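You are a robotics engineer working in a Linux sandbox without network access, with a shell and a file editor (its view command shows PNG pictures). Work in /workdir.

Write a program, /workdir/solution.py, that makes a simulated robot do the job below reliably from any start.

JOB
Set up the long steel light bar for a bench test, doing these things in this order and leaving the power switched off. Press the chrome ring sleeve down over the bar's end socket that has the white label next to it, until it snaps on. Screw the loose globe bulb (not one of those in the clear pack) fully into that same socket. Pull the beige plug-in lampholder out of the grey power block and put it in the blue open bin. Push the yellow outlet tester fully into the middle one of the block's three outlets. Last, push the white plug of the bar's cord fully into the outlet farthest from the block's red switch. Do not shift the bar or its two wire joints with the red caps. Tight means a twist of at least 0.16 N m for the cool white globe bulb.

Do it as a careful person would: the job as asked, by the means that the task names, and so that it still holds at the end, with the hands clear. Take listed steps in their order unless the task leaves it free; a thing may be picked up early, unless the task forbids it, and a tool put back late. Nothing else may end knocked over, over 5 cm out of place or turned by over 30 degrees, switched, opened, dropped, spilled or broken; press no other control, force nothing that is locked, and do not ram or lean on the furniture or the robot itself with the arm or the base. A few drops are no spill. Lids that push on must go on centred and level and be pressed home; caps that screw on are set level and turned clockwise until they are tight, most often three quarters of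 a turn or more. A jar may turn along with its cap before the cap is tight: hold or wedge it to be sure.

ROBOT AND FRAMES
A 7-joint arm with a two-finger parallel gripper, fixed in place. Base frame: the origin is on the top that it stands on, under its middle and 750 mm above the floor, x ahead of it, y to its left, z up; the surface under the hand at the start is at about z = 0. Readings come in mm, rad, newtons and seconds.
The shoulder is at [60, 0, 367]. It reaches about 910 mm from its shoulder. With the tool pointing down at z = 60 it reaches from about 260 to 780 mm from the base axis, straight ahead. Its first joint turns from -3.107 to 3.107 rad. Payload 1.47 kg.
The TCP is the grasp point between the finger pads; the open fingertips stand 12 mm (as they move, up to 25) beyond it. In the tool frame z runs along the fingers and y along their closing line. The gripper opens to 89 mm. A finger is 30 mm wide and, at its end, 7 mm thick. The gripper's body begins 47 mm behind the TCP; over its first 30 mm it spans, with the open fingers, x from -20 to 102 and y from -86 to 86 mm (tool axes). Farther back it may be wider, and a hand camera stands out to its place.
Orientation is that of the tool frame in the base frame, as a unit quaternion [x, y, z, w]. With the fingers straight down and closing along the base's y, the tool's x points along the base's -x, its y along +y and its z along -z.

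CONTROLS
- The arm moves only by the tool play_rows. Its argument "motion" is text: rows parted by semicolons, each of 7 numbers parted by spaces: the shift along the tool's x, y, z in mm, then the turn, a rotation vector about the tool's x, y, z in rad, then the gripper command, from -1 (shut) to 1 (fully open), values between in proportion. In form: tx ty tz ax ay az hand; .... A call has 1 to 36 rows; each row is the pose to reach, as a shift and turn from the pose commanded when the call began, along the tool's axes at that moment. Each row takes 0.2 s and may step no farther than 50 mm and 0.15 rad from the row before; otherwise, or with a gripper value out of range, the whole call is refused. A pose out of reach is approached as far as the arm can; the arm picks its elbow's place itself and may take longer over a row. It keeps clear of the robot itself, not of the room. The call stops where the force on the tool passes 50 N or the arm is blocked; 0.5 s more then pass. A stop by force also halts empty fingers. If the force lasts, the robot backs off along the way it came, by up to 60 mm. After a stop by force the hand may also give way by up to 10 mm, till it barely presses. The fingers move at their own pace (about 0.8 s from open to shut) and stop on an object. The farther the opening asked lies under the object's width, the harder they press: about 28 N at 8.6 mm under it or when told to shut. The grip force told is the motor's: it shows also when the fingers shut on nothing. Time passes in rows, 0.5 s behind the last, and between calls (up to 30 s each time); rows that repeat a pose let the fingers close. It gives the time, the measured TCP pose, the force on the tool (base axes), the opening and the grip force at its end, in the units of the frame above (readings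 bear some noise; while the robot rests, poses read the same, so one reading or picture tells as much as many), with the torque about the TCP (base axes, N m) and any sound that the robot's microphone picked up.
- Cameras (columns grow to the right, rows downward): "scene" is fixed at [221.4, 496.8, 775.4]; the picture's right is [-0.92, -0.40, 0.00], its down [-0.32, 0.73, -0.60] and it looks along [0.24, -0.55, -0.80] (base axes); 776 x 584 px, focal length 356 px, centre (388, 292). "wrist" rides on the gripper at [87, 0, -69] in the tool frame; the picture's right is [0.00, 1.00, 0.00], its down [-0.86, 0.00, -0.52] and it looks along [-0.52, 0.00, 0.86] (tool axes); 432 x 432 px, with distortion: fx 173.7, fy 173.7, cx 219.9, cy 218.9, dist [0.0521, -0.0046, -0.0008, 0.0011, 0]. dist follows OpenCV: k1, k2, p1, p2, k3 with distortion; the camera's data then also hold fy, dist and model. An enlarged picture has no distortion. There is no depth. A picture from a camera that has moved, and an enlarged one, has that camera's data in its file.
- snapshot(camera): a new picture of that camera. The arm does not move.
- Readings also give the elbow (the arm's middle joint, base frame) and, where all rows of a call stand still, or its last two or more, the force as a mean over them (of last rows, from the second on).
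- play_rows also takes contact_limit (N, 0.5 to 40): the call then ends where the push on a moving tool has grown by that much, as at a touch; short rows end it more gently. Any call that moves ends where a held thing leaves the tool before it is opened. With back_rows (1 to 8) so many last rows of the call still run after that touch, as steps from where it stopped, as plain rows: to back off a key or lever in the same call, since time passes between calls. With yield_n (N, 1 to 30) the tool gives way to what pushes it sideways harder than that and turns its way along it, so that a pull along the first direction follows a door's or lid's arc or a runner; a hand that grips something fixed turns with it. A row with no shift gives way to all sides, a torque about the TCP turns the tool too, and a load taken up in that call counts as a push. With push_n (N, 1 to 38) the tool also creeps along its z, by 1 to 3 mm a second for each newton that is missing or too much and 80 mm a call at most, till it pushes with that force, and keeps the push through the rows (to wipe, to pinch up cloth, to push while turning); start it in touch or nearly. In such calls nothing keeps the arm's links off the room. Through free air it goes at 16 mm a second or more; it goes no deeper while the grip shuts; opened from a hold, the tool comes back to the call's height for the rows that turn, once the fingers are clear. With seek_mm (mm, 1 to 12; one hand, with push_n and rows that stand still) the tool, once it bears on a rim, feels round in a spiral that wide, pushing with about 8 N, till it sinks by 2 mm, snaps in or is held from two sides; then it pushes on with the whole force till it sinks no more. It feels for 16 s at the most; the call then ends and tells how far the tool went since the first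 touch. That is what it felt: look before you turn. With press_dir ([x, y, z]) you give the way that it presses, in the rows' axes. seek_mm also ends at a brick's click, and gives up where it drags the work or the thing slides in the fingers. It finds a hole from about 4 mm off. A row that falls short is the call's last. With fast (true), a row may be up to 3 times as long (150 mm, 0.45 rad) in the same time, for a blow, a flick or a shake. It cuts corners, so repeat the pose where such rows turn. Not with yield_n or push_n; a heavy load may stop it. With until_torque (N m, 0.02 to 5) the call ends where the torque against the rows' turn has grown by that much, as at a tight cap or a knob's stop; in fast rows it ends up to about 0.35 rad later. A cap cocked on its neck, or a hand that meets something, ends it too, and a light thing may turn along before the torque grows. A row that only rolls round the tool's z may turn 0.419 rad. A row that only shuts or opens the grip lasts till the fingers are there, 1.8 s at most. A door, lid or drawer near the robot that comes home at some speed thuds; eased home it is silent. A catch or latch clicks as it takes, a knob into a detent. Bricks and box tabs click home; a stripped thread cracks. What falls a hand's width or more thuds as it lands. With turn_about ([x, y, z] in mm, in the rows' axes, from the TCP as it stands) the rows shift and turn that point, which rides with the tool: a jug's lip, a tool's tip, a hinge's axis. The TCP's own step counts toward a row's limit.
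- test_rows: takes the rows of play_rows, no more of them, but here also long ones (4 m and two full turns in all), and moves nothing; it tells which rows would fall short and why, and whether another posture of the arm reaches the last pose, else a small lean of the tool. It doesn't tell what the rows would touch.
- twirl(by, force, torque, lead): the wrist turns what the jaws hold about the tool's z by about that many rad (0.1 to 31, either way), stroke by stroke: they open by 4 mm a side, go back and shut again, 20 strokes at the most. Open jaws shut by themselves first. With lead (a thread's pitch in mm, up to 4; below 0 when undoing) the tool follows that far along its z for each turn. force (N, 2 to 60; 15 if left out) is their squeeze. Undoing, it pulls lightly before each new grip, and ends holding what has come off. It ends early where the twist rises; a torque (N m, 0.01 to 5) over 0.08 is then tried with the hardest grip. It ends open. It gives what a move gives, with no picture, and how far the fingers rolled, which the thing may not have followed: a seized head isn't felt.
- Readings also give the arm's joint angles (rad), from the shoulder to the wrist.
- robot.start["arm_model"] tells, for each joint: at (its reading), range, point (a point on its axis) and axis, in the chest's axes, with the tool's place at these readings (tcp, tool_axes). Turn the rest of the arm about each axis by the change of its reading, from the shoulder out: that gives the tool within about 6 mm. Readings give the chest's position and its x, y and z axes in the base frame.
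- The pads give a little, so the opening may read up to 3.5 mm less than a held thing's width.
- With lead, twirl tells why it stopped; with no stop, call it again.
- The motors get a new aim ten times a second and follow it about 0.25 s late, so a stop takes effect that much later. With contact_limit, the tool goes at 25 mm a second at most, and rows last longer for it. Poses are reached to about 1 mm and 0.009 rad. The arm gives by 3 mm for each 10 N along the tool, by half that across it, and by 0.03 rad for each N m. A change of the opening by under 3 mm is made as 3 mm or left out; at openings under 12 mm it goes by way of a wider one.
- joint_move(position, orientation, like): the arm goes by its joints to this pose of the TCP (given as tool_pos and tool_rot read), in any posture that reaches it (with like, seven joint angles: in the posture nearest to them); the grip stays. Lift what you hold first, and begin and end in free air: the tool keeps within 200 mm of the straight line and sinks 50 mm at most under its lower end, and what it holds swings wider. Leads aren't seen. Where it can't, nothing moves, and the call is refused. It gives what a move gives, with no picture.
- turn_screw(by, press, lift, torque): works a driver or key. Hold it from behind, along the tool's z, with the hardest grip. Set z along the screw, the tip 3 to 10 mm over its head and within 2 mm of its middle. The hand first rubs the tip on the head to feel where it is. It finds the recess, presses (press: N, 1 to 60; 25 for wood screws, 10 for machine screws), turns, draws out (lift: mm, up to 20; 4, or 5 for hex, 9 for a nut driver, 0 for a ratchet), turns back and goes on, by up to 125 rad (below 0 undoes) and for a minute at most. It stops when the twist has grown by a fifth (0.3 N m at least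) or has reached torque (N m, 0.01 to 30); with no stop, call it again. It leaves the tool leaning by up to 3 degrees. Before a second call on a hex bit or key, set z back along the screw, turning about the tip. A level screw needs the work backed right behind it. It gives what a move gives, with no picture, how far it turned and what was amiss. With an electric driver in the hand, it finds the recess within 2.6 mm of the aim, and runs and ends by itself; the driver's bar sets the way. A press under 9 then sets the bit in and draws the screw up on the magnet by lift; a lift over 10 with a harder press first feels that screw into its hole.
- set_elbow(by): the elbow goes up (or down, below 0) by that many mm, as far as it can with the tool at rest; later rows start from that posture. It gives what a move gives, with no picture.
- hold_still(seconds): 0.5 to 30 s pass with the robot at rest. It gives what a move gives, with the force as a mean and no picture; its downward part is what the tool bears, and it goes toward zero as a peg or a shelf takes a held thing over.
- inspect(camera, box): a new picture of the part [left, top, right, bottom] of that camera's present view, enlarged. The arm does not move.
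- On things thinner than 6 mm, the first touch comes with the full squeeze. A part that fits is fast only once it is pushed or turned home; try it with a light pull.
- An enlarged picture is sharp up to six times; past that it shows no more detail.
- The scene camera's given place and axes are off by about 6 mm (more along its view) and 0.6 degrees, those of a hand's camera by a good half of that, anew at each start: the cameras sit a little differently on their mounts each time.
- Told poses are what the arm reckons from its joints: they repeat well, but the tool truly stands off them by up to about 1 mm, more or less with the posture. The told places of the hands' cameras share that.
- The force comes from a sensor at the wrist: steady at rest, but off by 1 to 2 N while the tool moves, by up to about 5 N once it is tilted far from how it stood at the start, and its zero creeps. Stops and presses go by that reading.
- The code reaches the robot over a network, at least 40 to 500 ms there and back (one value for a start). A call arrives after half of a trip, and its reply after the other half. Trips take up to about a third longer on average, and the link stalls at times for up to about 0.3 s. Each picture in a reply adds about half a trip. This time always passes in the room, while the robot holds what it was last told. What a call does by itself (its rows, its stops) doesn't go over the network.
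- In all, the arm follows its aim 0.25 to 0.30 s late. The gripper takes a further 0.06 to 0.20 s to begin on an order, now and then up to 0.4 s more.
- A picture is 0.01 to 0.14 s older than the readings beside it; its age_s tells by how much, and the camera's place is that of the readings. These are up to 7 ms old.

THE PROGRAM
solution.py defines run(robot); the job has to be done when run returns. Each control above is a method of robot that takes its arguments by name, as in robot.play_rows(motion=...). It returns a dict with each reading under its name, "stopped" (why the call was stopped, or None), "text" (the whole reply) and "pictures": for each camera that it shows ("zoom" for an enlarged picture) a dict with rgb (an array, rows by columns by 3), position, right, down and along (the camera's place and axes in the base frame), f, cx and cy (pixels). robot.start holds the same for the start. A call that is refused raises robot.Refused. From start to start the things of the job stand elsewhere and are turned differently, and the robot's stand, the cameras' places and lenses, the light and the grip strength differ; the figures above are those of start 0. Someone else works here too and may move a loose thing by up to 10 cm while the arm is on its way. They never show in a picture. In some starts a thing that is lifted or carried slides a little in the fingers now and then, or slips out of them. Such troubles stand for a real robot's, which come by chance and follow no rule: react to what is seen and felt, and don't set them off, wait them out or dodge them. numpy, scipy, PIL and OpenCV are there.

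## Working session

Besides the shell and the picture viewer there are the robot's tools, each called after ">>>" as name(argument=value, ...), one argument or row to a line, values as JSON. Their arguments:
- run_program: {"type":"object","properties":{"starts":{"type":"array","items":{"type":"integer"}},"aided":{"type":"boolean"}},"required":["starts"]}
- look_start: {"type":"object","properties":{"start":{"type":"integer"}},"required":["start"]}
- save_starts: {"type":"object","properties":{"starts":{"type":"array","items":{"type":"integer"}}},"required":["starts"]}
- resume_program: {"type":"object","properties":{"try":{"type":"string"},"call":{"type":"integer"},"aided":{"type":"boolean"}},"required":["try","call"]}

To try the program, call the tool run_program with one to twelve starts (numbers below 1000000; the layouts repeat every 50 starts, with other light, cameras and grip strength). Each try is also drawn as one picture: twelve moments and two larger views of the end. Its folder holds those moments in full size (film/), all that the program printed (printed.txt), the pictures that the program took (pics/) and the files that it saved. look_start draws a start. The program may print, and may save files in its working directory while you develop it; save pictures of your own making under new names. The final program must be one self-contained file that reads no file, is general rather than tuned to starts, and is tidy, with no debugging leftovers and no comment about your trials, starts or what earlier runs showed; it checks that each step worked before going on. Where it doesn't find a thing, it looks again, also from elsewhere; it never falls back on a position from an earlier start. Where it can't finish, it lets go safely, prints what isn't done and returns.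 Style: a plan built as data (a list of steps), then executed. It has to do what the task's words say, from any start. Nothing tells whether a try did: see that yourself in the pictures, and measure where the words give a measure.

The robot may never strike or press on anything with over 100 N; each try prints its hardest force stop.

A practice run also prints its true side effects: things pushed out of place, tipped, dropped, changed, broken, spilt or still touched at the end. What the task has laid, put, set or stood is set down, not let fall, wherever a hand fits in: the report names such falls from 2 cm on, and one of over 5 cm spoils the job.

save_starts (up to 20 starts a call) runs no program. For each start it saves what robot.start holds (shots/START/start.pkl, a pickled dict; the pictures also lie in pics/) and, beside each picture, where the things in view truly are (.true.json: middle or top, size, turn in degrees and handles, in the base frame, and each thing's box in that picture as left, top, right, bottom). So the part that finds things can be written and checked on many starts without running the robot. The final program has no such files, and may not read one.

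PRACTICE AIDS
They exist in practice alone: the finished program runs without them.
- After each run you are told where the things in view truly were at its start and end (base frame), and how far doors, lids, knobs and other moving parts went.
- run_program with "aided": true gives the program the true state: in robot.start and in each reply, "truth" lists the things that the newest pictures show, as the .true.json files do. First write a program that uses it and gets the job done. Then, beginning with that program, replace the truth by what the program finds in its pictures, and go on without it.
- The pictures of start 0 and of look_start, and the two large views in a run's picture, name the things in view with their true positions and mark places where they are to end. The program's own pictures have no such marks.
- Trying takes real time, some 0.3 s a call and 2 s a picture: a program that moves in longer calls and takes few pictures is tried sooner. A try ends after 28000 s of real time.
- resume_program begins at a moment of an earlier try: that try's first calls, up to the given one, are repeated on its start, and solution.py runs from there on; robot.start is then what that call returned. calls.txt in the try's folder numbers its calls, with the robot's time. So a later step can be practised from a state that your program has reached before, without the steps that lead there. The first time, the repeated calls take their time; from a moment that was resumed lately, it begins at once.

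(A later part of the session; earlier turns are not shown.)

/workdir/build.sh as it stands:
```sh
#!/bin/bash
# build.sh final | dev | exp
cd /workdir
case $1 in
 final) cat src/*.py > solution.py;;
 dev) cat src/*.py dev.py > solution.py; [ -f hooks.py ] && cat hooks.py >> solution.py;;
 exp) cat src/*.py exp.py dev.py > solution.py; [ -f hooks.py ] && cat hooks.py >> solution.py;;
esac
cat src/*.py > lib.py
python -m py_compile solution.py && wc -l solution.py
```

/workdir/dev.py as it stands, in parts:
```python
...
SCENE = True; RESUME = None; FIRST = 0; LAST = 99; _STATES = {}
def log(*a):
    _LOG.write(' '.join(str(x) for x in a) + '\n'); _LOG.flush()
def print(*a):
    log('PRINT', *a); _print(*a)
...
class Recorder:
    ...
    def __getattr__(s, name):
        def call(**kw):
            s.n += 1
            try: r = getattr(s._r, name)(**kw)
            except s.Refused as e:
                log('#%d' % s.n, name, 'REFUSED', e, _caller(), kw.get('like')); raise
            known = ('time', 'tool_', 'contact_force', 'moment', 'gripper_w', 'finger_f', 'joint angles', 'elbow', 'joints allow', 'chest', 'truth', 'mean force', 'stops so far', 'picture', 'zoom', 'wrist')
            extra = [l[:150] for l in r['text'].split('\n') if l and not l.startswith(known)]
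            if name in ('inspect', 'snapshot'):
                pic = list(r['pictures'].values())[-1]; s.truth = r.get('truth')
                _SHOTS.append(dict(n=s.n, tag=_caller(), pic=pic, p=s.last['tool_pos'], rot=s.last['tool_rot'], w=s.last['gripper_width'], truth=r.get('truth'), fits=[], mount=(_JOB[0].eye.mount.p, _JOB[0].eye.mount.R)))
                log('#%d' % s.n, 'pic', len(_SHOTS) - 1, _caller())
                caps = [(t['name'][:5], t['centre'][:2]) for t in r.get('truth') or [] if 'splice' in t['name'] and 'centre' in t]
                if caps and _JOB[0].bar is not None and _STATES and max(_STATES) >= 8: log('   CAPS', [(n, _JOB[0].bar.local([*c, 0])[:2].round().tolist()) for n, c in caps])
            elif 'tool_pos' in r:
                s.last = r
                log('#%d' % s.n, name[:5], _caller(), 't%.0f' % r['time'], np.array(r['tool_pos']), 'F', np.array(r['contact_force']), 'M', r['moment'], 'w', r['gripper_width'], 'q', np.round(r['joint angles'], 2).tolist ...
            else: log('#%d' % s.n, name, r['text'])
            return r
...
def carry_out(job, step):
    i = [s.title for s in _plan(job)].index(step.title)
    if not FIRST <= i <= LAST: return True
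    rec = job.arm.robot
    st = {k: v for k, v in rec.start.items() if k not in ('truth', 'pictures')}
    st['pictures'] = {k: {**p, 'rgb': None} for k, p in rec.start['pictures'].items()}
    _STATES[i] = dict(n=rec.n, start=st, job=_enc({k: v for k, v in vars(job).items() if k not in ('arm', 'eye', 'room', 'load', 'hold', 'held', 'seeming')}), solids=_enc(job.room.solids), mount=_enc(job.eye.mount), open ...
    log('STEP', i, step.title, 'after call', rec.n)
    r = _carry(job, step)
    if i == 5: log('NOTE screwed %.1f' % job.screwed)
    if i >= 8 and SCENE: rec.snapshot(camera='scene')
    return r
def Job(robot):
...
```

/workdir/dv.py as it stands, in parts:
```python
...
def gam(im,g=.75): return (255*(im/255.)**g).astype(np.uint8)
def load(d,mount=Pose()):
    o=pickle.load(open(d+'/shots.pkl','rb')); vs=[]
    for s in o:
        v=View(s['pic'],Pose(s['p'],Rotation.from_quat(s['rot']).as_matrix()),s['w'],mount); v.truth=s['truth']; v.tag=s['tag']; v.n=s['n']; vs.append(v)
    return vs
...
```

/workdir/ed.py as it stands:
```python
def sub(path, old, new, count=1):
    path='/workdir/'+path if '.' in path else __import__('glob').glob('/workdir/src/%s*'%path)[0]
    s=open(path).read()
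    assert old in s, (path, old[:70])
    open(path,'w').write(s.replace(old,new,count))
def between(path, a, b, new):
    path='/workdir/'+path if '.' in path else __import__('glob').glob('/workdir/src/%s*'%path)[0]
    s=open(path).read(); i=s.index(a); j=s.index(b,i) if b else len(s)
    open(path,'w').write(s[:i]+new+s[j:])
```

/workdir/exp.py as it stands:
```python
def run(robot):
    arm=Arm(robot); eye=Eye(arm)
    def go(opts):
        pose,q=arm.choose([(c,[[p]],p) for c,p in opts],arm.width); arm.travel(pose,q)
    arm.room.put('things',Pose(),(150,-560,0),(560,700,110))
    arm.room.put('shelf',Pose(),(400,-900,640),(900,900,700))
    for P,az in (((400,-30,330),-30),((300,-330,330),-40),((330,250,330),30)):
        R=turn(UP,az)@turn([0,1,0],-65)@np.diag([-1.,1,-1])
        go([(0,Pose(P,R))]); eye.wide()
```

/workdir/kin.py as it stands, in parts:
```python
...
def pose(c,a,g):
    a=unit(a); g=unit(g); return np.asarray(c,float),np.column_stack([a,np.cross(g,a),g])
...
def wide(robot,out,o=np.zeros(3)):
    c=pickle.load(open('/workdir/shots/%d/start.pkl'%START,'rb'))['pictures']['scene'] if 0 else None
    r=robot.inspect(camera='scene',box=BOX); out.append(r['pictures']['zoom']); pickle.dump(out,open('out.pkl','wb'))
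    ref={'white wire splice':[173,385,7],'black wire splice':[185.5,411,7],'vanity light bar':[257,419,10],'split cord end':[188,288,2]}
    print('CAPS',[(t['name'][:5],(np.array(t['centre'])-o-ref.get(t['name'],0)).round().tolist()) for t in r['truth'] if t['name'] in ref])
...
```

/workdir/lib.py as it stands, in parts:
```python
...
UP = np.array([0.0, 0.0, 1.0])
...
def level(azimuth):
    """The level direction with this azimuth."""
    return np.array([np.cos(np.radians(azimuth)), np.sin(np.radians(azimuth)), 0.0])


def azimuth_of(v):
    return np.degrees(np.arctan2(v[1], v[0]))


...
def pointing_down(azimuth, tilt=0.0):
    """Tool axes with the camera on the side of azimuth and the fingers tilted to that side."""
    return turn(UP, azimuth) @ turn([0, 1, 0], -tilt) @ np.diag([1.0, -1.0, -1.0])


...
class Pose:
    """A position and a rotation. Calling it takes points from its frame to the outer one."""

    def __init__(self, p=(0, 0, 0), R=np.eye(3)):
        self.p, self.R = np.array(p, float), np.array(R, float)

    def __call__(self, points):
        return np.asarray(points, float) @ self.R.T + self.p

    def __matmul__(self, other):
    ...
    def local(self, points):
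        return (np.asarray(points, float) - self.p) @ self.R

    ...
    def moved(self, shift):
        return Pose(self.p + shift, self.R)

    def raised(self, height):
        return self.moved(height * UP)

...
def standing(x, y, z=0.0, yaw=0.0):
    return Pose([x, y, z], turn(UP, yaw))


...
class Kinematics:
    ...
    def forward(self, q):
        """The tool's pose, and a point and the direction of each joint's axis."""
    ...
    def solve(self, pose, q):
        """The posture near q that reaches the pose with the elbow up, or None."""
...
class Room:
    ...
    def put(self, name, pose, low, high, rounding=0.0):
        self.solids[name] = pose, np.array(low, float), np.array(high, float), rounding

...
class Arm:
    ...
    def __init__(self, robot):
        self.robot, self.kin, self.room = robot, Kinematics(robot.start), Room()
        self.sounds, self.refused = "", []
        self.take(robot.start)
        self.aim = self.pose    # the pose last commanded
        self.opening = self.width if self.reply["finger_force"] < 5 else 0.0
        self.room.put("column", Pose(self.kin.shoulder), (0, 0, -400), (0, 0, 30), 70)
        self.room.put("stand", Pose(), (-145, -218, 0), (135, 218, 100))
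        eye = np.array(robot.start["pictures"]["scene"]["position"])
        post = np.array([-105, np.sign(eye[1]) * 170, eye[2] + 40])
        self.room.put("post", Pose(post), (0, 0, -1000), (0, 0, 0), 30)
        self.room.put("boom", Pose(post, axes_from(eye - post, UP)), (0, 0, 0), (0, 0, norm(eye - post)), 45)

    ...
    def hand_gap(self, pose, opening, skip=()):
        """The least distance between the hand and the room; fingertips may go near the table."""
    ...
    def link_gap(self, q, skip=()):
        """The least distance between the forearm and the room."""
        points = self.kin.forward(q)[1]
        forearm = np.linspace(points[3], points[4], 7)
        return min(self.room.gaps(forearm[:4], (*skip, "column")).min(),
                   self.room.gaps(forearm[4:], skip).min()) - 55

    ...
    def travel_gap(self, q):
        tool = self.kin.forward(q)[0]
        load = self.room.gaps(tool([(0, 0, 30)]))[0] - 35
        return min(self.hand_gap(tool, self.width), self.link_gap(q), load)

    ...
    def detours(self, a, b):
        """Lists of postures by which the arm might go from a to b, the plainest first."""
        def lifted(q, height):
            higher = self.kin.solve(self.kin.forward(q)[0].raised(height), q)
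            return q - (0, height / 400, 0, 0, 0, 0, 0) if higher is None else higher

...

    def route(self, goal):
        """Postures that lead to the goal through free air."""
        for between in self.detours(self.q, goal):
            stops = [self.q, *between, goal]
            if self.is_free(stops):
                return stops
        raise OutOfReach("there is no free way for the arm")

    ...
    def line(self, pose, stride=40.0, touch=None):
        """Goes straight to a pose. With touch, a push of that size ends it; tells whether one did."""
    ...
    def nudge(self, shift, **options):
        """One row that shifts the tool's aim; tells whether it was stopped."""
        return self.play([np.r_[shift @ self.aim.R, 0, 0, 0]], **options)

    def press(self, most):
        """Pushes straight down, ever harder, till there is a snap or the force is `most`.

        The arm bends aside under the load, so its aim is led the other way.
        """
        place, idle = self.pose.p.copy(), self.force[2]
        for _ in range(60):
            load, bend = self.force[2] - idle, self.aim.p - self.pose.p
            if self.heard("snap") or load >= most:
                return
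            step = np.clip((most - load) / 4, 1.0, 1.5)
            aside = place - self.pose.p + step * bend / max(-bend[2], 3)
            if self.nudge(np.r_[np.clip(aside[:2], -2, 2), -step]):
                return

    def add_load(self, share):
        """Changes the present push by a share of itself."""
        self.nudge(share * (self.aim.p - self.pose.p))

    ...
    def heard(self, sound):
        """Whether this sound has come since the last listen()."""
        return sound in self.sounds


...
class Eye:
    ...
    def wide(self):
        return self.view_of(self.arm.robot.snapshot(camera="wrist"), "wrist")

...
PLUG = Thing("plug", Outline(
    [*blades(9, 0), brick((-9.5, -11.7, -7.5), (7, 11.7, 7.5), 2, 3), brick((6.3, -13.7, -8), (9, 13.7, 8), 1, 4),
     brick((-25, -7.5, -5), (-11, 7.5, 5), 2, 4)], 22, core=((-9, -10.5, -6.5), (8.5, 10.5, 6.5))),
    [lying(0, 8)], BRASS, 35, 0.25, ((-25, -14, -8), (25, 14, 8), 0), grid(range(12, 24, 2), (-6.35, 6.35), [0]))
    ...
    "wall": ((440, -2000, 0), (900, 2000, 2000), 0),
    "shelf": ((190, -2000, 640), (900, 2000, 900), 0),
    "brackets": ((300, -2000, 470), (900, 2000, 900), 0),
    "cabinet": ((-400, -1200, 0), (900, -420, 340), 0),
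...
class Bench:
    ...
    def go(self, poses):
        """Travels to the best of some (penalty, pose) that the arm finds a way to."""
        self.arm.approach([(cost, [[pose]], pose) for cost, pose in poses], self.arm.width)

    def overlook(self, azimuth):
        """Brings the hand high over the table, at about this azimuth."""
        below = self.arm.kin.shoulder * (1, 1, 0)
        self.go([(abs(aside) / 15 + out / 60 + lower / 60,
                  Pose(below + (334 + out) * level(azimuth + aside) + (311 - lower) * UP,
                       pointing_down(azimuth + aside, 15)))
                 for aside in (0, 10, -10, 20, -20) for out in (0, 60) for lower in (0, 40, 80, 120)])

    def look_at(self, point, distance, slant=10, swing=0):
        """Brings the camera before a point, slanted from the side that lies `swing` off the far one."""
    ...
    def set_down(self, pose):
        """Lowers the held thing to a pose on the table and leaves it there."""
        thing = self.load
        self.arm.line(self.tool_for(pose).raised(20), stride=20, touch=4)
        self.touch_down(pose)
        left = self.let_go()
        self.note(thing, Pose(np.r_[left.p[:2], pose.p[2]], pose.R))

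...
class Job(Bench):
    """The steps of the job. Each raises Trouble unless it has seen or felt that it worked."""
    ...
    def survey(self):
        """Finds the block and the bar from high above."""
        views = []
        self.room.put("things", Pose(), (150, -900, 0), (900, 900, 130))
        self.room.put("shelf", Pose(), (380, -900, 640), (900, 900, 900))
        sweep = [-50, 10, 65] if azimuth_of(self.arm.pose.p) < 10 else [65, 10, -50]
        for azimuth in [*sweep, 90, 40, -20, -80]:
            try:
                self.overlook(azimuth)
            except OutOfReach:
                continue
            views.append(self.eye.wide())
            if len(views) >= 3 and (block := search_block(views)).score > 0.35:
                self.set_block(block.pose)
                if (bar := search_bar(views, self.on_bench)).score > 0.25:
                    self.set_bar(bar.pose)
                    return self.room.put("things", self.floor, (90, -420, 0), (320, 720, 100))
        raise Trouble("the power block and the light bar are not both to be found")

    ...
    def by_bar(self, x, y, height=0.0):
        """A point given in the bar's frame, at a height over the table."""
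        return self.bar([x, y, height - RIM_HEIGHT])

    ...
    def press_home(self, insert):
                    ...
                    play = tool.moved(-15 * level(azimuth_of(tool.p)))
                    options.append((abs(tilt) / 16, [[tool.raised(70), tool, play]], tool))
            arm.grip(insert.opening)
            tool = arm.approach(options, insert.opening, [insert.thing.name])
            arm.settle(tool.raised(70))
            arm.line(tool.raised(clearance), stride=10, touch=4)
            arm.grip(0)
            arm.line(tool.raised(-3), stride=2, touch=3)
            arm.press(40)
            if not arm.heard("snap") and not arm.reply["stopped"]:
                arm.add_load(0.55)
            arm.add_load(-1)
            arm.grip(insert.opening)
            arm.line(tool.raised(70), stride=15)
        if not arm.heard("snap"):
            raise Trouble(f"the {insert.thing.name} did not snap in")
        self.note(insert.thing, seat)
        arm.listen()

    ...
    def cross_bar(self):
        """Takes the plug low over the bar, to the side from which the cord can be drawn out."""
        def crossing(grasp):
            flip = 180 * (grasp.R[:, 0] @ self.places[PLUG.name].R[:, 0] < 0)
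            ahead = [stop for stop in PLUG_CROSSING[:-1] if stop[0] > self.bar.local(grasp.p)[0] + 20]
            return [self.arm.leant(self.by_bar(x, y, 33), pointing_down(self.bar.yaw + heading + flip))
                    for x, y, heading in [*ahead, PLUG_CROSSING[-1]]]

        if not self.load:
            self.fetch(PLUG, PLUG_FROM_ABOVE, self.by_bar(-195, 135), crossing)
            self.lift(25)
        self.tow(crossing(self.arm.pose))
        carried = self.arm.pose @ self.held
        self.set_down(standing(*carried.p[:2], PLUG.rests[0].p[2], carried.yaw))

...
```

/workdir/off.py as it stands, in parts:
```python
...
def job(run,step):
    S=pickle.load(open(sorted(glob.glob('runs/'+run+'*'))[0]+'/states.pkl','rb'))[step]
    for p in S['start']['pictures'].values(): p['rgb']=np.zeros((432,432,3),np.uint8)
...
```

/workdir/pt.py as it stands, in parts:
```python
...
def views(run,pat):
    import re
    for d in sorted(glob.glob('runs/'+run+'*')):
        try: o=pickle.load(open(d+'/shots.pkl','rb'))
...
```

```bash
cd /workdir && python - <<'E'
from ed import *
between('2','        def lifted(q, height):','    def route(self','''        def shifted(q, height, inward=0):
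            tool = self.kin.forward(q)[0]
            found = self.kin.solve(tool.moved(height * UP - inward * level(azimuth_of(tool.p))), q)
            return q - (0, height / 400, 0, 0, 0, 0, 0) if found is None else found

        def tucked(q):
            return np.array([q[0], -0.45, 0, 2.6, 0, 1.0, q[6]])

        middle = (a + b) / 2
        yield []
        for height in 50, 110, 180:
            yield [shifted(middle, height)]
            yield [shifted(a, height), shifted(b, height)]
        yield [shifted(a, -70, 130)]
        yield [tucked(middle)]
        yield [shifted(a, 110), tucked(middle), shifted(b, 110)]
        yield [shifted(a, 110), tucked(a), tucked(b), shifted(b, 110)]
        for height in 60, 120:
            above = shifted(a, height), shifted(b, height)
            for scatter in np.random.default_rng(height).normal(0, 0.4, (50, 7)):
                between = np.clip((middle + tucked(middle)) / 2 + scatter, self.kin.low + 0.1, self.kin.high - 0.1)
                yield [above[0], between, above[1]]

''')
sub('2','''till there is a snap or the force is `most`.''','''till the force is `most`.''')
sub('2','''            if self.heard("snap") or load >= most:
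                return
            step = np.clip((most - load) / 4, 1.0, 1.5)
            aside = place - self.pose.p + step * bend / max(-bend[2], 3)
            if self.nudge(np.r_[np.clip(aside[:2], -2, 2), -step]):
                return
''','''            step = np.clip((most - load) / 4, 1.0, 1.5)
            aside = 0.8 * (place - self.pose.p) + step * bend / max(-bend[2], 3)
            if load >= most or self.nudge(np.r_[np.clip(aside[:2], -2, 2), -step]):
                return
''')
sub('6','arm.press(40)','arm.press(37)')
sub('6','arm.add_load(0.55)','arm.add_load(0.6)')
sub('6','self.set_down(standing(*carried.p[:2], PLUG.rests[0].p[2], carried.yaw))','self.set_down(Pose(np.r_[carried.p[:2], PLUG.rests[0].p[2]], carried.R))')
sub('dev.py','''                caps = [(t['name'][:5], t['centre'][:2]) for t in r.get('truth') or [] if 'splice' in t['name'] and 'centre' in t]
                if caps and _JOB[0].bar is not None and _STATES and max(_STATES) >= 8: log('   CAPS', [(n, _JOB[0].bar.local([*c, 0])[:2].round().tolist()) for n, c in caps])
''','''                caps = [(t['name'][:5], t['centre'][:2]) for t in r.get('truth') or [] if ('splice' in t['name'] or 'vanity' in t['name']) and 'centre' in t]
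                ref = dict(white=(-67, 630), black=(-54.5, 656), vanit=(17, 664))
                if caps and _JOB[0].bar is not None and _STATES and max(_STATES) >= 8: log('   CAPS', *sorted('%s %s' % (n, (np.array(c) - (_JOB[0].block.p[:2] / 5).round() * 5 - ref[n]).astype(int).tolist()) for n, c in caps))
''')
sub('dev.py','''    if i >= 8 and SCENE: rec.snapshot(camera='scene')
''','''    if i == 10 and SCENE and r:
        job.look_at(job.by_bar(-75, 205), 300); job.eye.wide()
''')
E
./build.sh dev; python - <<'E'
import pickle,time
from lib import *
class R: Refused=RuntimeError
for s in range(35):
    r=R(); r.start=pickle.load(open('shots/%d/start.pkl'%s,'rb')); j=Job(r); a=j.arm
    j.room.put("things", Pose(), (150, -900, 0), (900, 900, 130)); j.room.put("shelf", Pose(), (380, -900, 640), (900, 900, 900))
    out=[]
    def tr(pose,goal):
        st=a.route(goal); out.append((len(st),round(min(a.travel_gap(q) for x,y in zip(st,st[1:]) for q in np.linspace(x,y,12))))); a.q=goal; a.pose=pose
    a.travel=tr; g0=round(a.travel_gap(a.q))
    for az in [-50, 10, 65] if azimuth_of(a.pose.p) < 10 else [65, 10, -50]:
        try: j.overlook(az)
        except Trouble as e: out.append('X')
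    if 'X' in out or any(o[0]>2 or o[1]<10 for o in out): print(s,g0,out)
E
```

```text
1754 solution.py
1 -31 ['X', 'X', 'X']
2 87 [(2, 61), (2, 59), (3, 17)]
3 42 [(2, 17), (3, 17), (2, 59)]
4 72 [(2, 8), (3, 8), (2, 51)]
5 -30 [(2, -30), (3, 18), (2, 59)]
6 17 ['X', 'X', 'X']
7 46 [(2, 17), (3, 17), (2, 59)]
8 45 [(2, 17), (3, 17), (2, 59)]
9 -33 [(2, -33), (2, 59), (3, 17)]
10 9 [(2, 9), (2, 59), (2, 12)]
11 27 [(2, 18), (3, 18), (2, 59)]
13 63 [(2, 18), (3, 18), (2, 59)]
14 18 [(2, 18), (2, 59), (3, 18)]
15 57 [(2, 18), (3, 18), (2, 59)]
16 24 [(2, 18), (3, 18), (2, 59)]
17 15 ['X', 'X', 'X']
19 14 [(2, 14), (3, 18), (2, 59)]
20 -42 ['X', 'X', 'X']
21 -35 [(2, -35), (3, 18), (2, 59)]
22 -28 [(2, -28), (2, 12), (2, 59)]
23 0 [(2, 0), (2, 31), (3, 18)]
24 29 [(2, 29), (2, 59), (3, 17)]
25 -12 [(2, -12), (2, 59), (2, 12)]
26 -41 [(2, -41), (3, 18), (2, 59)]
27 -30 [(2, -30), (2, 59), (3, 18)]
28 91 [(2, 17), (3, 17), (2, 59)]
29 16 [(2, 16), (3, 18), (2, 59)]
30 19 [(3, 19), (2, 59), (3, 17)]
31 -23 [(2, -23), (2, 12), (2, 59)]
33 35 [(2, 17), (3, 17), (2, 59)]
34 30 [(2, 30), (2, 59), (3, 18)]
```

```bash
cd /workdir && python - <<'E'
import pickle,time
from lib import *
np.set_printoptions(precision=1,suppress=True,linewidth=200)
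class R: Refused=RuntimeError
for s in range(35):
    r=R(); r.start=pickle.load(open('shots/%d/start.pkl'%s,'rb')); j=Job(r); a=j.arm
    j.room.put("things", Pose(), (150, -900, 0), (900, 900, 130)); j.room.put("shelf", Pose(), (380, -900, 640), (900, 900, 900))
    if a.travel_gap(a.q)<18:
        names=[n for n in j.room.solids if n!='table']
        g={n:(round(a.hand_gap(a.pose,88,[m for m in names if m!=n])),round(a.link_gap(a.q,[m for m in names if m!=n]))) for n in names}
        p=a.kin.forward(a.q)[1]
        print(s,{n:v for n,v in g.items() if min(v)<18},'elbow',p[3].round(),'wrist',p[4].round(),'eye',np.round(r.start['pictures']['scene']['position']),a.q)
E
```

```text
1 {'shelf': (-22, -31)} elbow [ 159. -193.  571.] wrist [471. -39. 616.] eye [220. 645. 616.] [ 1.8 -0.8 -1.3  1.9 -0.8  1.5 -2.5]
5 {'shelf': (-30, -24)} elbow [ 72. -24. 663.] wrist [ 354. -229.  624.] eye [ 50. 645. 617.] [-0.2 -0.1 -0.4  2.  -0.   1.2  2.5]
6 {'shelf': (26, 17)} elbow [165. 202. 558.] wrist [406. -53. 568.] eye [222. 647. 615.] [-1.8 -0.9  1.2  2.2  0.8  1.4  2.2]
9 {'shelf': (-32, 12)} elbow [  36. -142.  627.] wrist [313.  73. 632.] eye [222. 498. 615.] [ 1.2 -0.6 -0.6  2.3 -0.4  1.4 -2.4]
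10 {'shelf': (10, 45)} elbow [ 66.  15. 664.] wrist [283. 287. 616.] eye [ 51. 646. 776.] [ 0.8 -0.1  0.1  2.1  0.   1.2 -2.2]
17 {'shelf': (24, 15)} elbow [ 114. -157.  614.] wrist [397.  46. 570.] eye [ 55. 647. 611.] [ 1.6 -0.6 -1.2  2.2 -0.6  1.3 -2.4]
19 {'shelf': (24, 14)} elbow [ 85. -11. 664.] wrist [ 383. -171.  571.] eye [221. 496. 616.] [-0.6 -0.1  0.1  2.1  0.   1.1  2.6]
20 {'shelf': (-33, -42)} elbow [145. 183. 586.] wrist [401. -54. 627.] eye [ 50. 496. 616.] [-1.8 -0.8  1.1  2.1  0.7  1.5  2.2]
21 {'shelf': (-35, -5)} elbow [ 56.  14. 664.] wrist [ 332. -200.  629.] eye [ 53. 647. 616.] [-0.8 -0.2  0.1  2.1  0.   1.2  2.5]
22 {'shelf': (-28, 27)} elbow [ -9.  63. 650.] wrist [ 299. -105.  630.] eye [220. 646. 776.] [-0.6 -0.5  0.2  2.3  0.1  1.3  2.6]
23 {'shelf': (8, 0)} elbow [ 119. -146.  620.] wrist [392.  73. 585.] eye [218. 645. 617.] [ 1.7 -0.6 -1.1  2.2 -0.6  1.3 -2.3]
25 {'shelf': (-12, 13)} elbow [  25. -143.  626.] wrist [321.  45. 606.] eye [ 53. 498. 775.] [ 1.1 -0.6 -0.7  2.4 -0.4  1.3 -2.5]
26 {'shelf': (-39, -41)} elbow [ 58.  38. 662.] wrist [ 369. -122.  632.] eye [ 51. 645. 617.] [-0.9 -0.3  0.4  2.1  0.1  1.3  2.6]
27 {'shelf': (-30, -12)} elbow [106.  48. 657.] wrist [340. 307. 624.] eye [ 50. 646. 616.] [ 0.7  0.   0.1  1.8 -0.   1.3 -2.3]
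29 {'shelf': (16, 18)} elbow [ 29.  53. 658.] wrist [342. -84. 578.] eye [ 53. 647. 616.] [-0.7 -0.4  0.4  2.4  0.1  1.1  2.7]
31 {'shelf': (-23, 2)} elbow [ 57. -34. 663.] wrist [ 328. -252.  617.] eye [ 53. 498. 776.] [ 0.  -0.1 -0.7  2.  -0.1  1.2  2.5]
```

```bash
cd /workdir && cat > hooks.py <<'E'
def _run(rec):
    job = Job(rec); arm = job.arm
    job.room.put("things", Pose(), (150, -900, 0), (900, 900, 130))
    for y, z in (-200, 330), (200, 250):
        R = pointing_down(0, 110)
        job.go([(0, Pose((430, y, z), R)), (1, Pose((430, y, z), pointing_down(0, 100))), (2, Pose((480, y, z), pointing_down(0, 100)))])
        job.eye.wide()
FIRST=0
E
./build.sh dev
```

```text
1762 solution.py
```

>>> run_program(
  starts=[0],
  aided=true,
)

```text
start 0: the program ran to its end; ended at 25 s after 11 calls; force stops 0; side effects: none; picture: runs/057_start0/film.png
truly, at the start (base frame, mm): fourth lampholder middle [279.0, 203.0, 17.0], turned to 0.0 degrees (shut -2.0, open 2.0); plug-in lampholder middle [240.0, -295.0, 53.0], turned -90.0 degrees; parts bin top [442.0, -271.0, 4.0], turned -6.0 degrees; outlet tester middle [328.0, -91.0, 14.0], turned -107.0 degrees; middle bench outlet middle [240.0, -245.0, 31.0], turned -90.0 degrees; extension cord plug middle [71.0, 320.0, 8.0], turned -91.0 degrees; left bench outlet middle [240.0, -195.0, 31.0], turned -90.0 degrees; test button middle [250.0, -334.0, 42.0], slid to -0.0 (shut 0.0, open 3.0); battery cap middle [325.0, -177.0, 10.0], turned 99.0 degrees; voltage pen middle [335.0, -250.0, 9.0], turned 99.0 degrees; reset button middle [230.0, -334.0, 42.0], slid to -0.0 (shut 0.0, open 3.0); parts bin middle [442.0, -271.0, 38.0], turned -6.0 degrees; power block switch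 middle [240.0, -392.0, 44.0], turned to -12.0 degrees (shut -12.0, open 12.0); dimmer knob middle [240.0, -463.0, 47.0], turned to 135.0 degrees (shut -135.0, open 135.0); cool white globe bulb middle [440.0, 50.0, 50.0], turned -90.0 degrees; cross screwdriver middle [345.0, -475.0, 15.0], turned -84.0 degrees
truly, at the end (base frame, mm): fourth lampholder middle [279.0, 203.0, 17.0], turned to 0.0 degrees (shut -2.0, open 2.0); outlet tester middle [328.0, -91.0, 14.0], turned -107.0 degrees; extension cord plug middle [71.0, 320.0, 8.0], turned -91.0 degrees; left bench outlet middle [240.0, -195.0, 31.0], turned -90.0 degrees; parts bin middle [442.0, -271.0, 38.0], turned -6.0 degrees; parts dish middle [590.0, -205.0, 21.0], turned -90.0 degrees; cool white globe bulb middle [440.0, 50.0, 50.0], turned -90.0 degrees; cardboard bulb tray middle [605.0, -465.0, 14.0], turned -90.0 degrees
truly, parts that move: fourth lampholder turns from -2 (shut) to 2 (open) degrees: 0 at the start, 0 to 0 on the way, 0 at the end; test button slides from 0 (shut) to 3 (open) mm: -0 at the start, -0 to -0 on the way, -0 at the end; reset button slides from 0 (shut) to 3 (open) mm: -0 at the start, -0 to -0 on the way, -0 at the end; power block switch turns from -12 (shut) to 12 (open) degrees: -12 at the start, -12 to -12 on the way, -12 at the end; dimmer knob turns from -135 (shut) to 135 (open) degrees: 135 at the start, 135 to 135 on the way, 135 at the end
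Traceback (most recent call last):
  File "solution.py", line 1742, in run
    try: _run(Recorder(robot))
         ~~~~^^^^^^^^^^^^^^^^^
  File "solution.py", line 1760, in _run
    job.go([(0, Pose((430, y, z), R)), (1, Pose((430, y, z), pointing_down(0, 100))), (2, Pose((480, y, z), pointing_down(0, 100)))])
    ~~~~~~^^^^^^^^^^^^^^^^^^^^^^^^^^^^^^^^^^^^^^^^^^^^^^^^^^^^^^^^^^^^^^^^^^^^^^^^^^^^^^^^^^^^^^^^^^^^^^^^^^^^^^^^^^^^^^^^^^^^^^^^^^^
  File "solution.py", line 954, in go
    self.arm.approach([(cost, [[pose]], pose) for cost, pose in poses], self.arm.width)
    ~~~~~~~~~~~~~~~~~^^^^^^^^^^^^^^^^^^^^^^^^^^^^^^^^^^^^^^^^^^^^^^^^^^^^^^^^^^^^^^^^^^
  File "solution.py", line 378, in approach
    label, pose, posture = self.choose(options, opening, skip)
                           ~~~~~~~~~~~^^^^^^^^^^^^^^^^^^^^^^^^
  File "solution.py", line 1702, in _ch
    try: return _choose(self, options, *a, **k)
                ~~~~~~~^^^^^^^^^^^^^^^^^^^^^^^^
  File "solution.py", line 316, in choose
    raise OutOfReach("there is no way to reach it")
<run_path>.OutOfReach: there is no way to reach it
```

```bash
cd /workdir && python - <<'E'
from pt import *
from dv import gam
for d,i,s,v in views('057','.'):
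    cv2.imwrite('v/s.png',cv2.resize(np.ascontiguousarray(gam(v.rgb)[...,::-1]),(864,864))); print(v.camera.p,v.camera.R,v.focal,v.centre)
E
```

```text
[ 334.6 -199.2  387.9] [[-0.   -0.19  0.98]
 [-1.    0.01 -0.  ]
 [-0.   -0.98 -0.19]] [173.7 173.7] [219.4 218.4]
```

View /workdir/v/s.png

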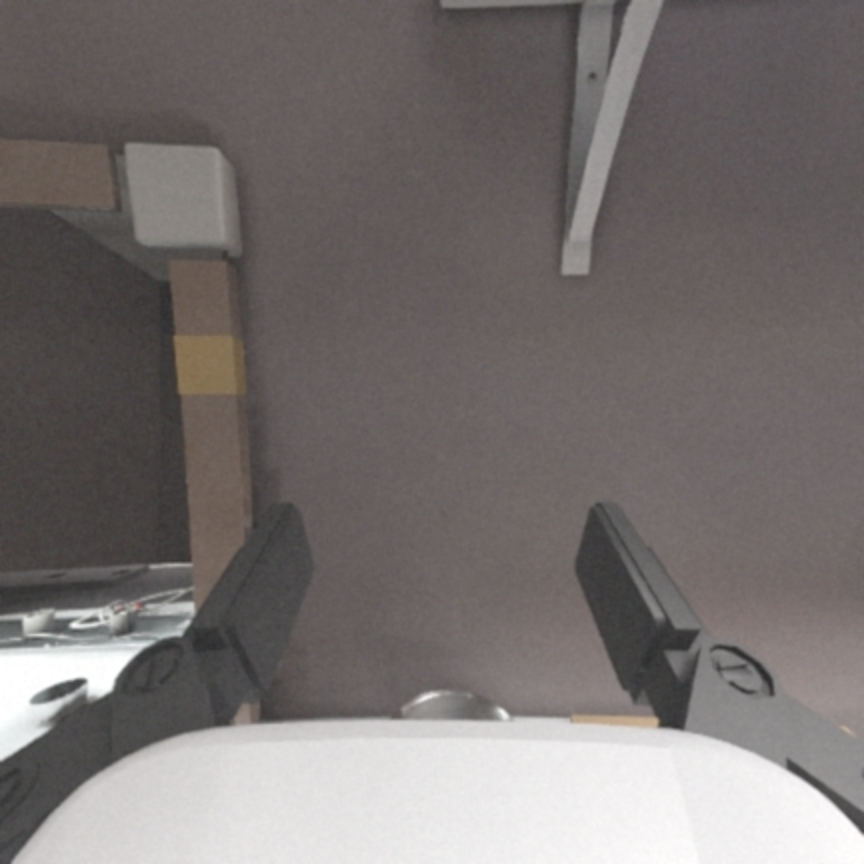

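```bash
cd /workdir && rm hooks.py && python - <<'E'
from ed import *
sub('5','"shelf": ((190, -2000, 640), (900, 2000, 900), 0)','"shelf": ((190, -2000, 640), (900, 60, 900), 0)')
sub('5','"brackets": ((300, -2000, 470), (900, 2000, 900), 0)','"brackets": ((300, -2000, 470), (900, 0, 900), 0)')
sub('6','''        self.room.put("shelf", Pose(), (380, -900, 640), (900, 900, 900))
''','''        self.room.put("shelf", Pose(), (400, -900, 640), (900, 250, 900))
        self.arm.line(self.arm.pose.raised(min(0.0, 260 - self.arm.pose.p[2])))
''')
E
./build.sh dev; python - <<'E'
import pickle,time
from lib import *
class R: Refused=RuntimeError
def ik(k,pose,q):
    for _ in range(60):
        tool,points,axes=k.forward(q); miss=np.r_[(pose.p-tool.p)/300,cv2.Rodrigues(pose.R@tool.R.T)[0].ravel()]
        q=q+0.3*np.linalg.pinv(np.vstack([np.cross(axes,tool.p-points).T/300,axes.T]))@miss
    return q
for s in range(35):
    r=R(); r.start=pickle.load(open('shots/%d/start.pkl'%s,'rb')); j=Job(r); a=j.arm
    j.room.put("things", Pose(), (150, -900, 0), (900, 900, 130)); j.room.put("shelf", Pose(), (400, -900, 640), (900, 250, 900))
    a.pose=a.pose.raised(260-a.pose.p[2]); a.q=ik(a.kin,a.pose,a.q)
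    out=[]
    def tr(pose,goal):
        st=a.route(goal); out.append((len(st),round(min(a.travel_gap(q) for x,y in zip(st,st[1:]) for q in np.linspace(x,y,12))))); a.q=goal; a.pose=pose
    a.travel=tr; g0=round(a.travel_gap(a.q))
    for az in [-50, 10, 65] if azimuth_of(a.pose.p) < 10 else [65, 10, -50]:
        try: j.overlook(az)
        except Trouble as e: out.append('X')
    if 'X' in out or any(o[0]>3 or o[1]<10 for o in out): print(s,g0,out)
E
```

```text
1755 solution.py
1 65 [(5, 38), (2, 48), (2, 61)]
4 75 [(2, 8), (3, 8), (2, 51)]
```

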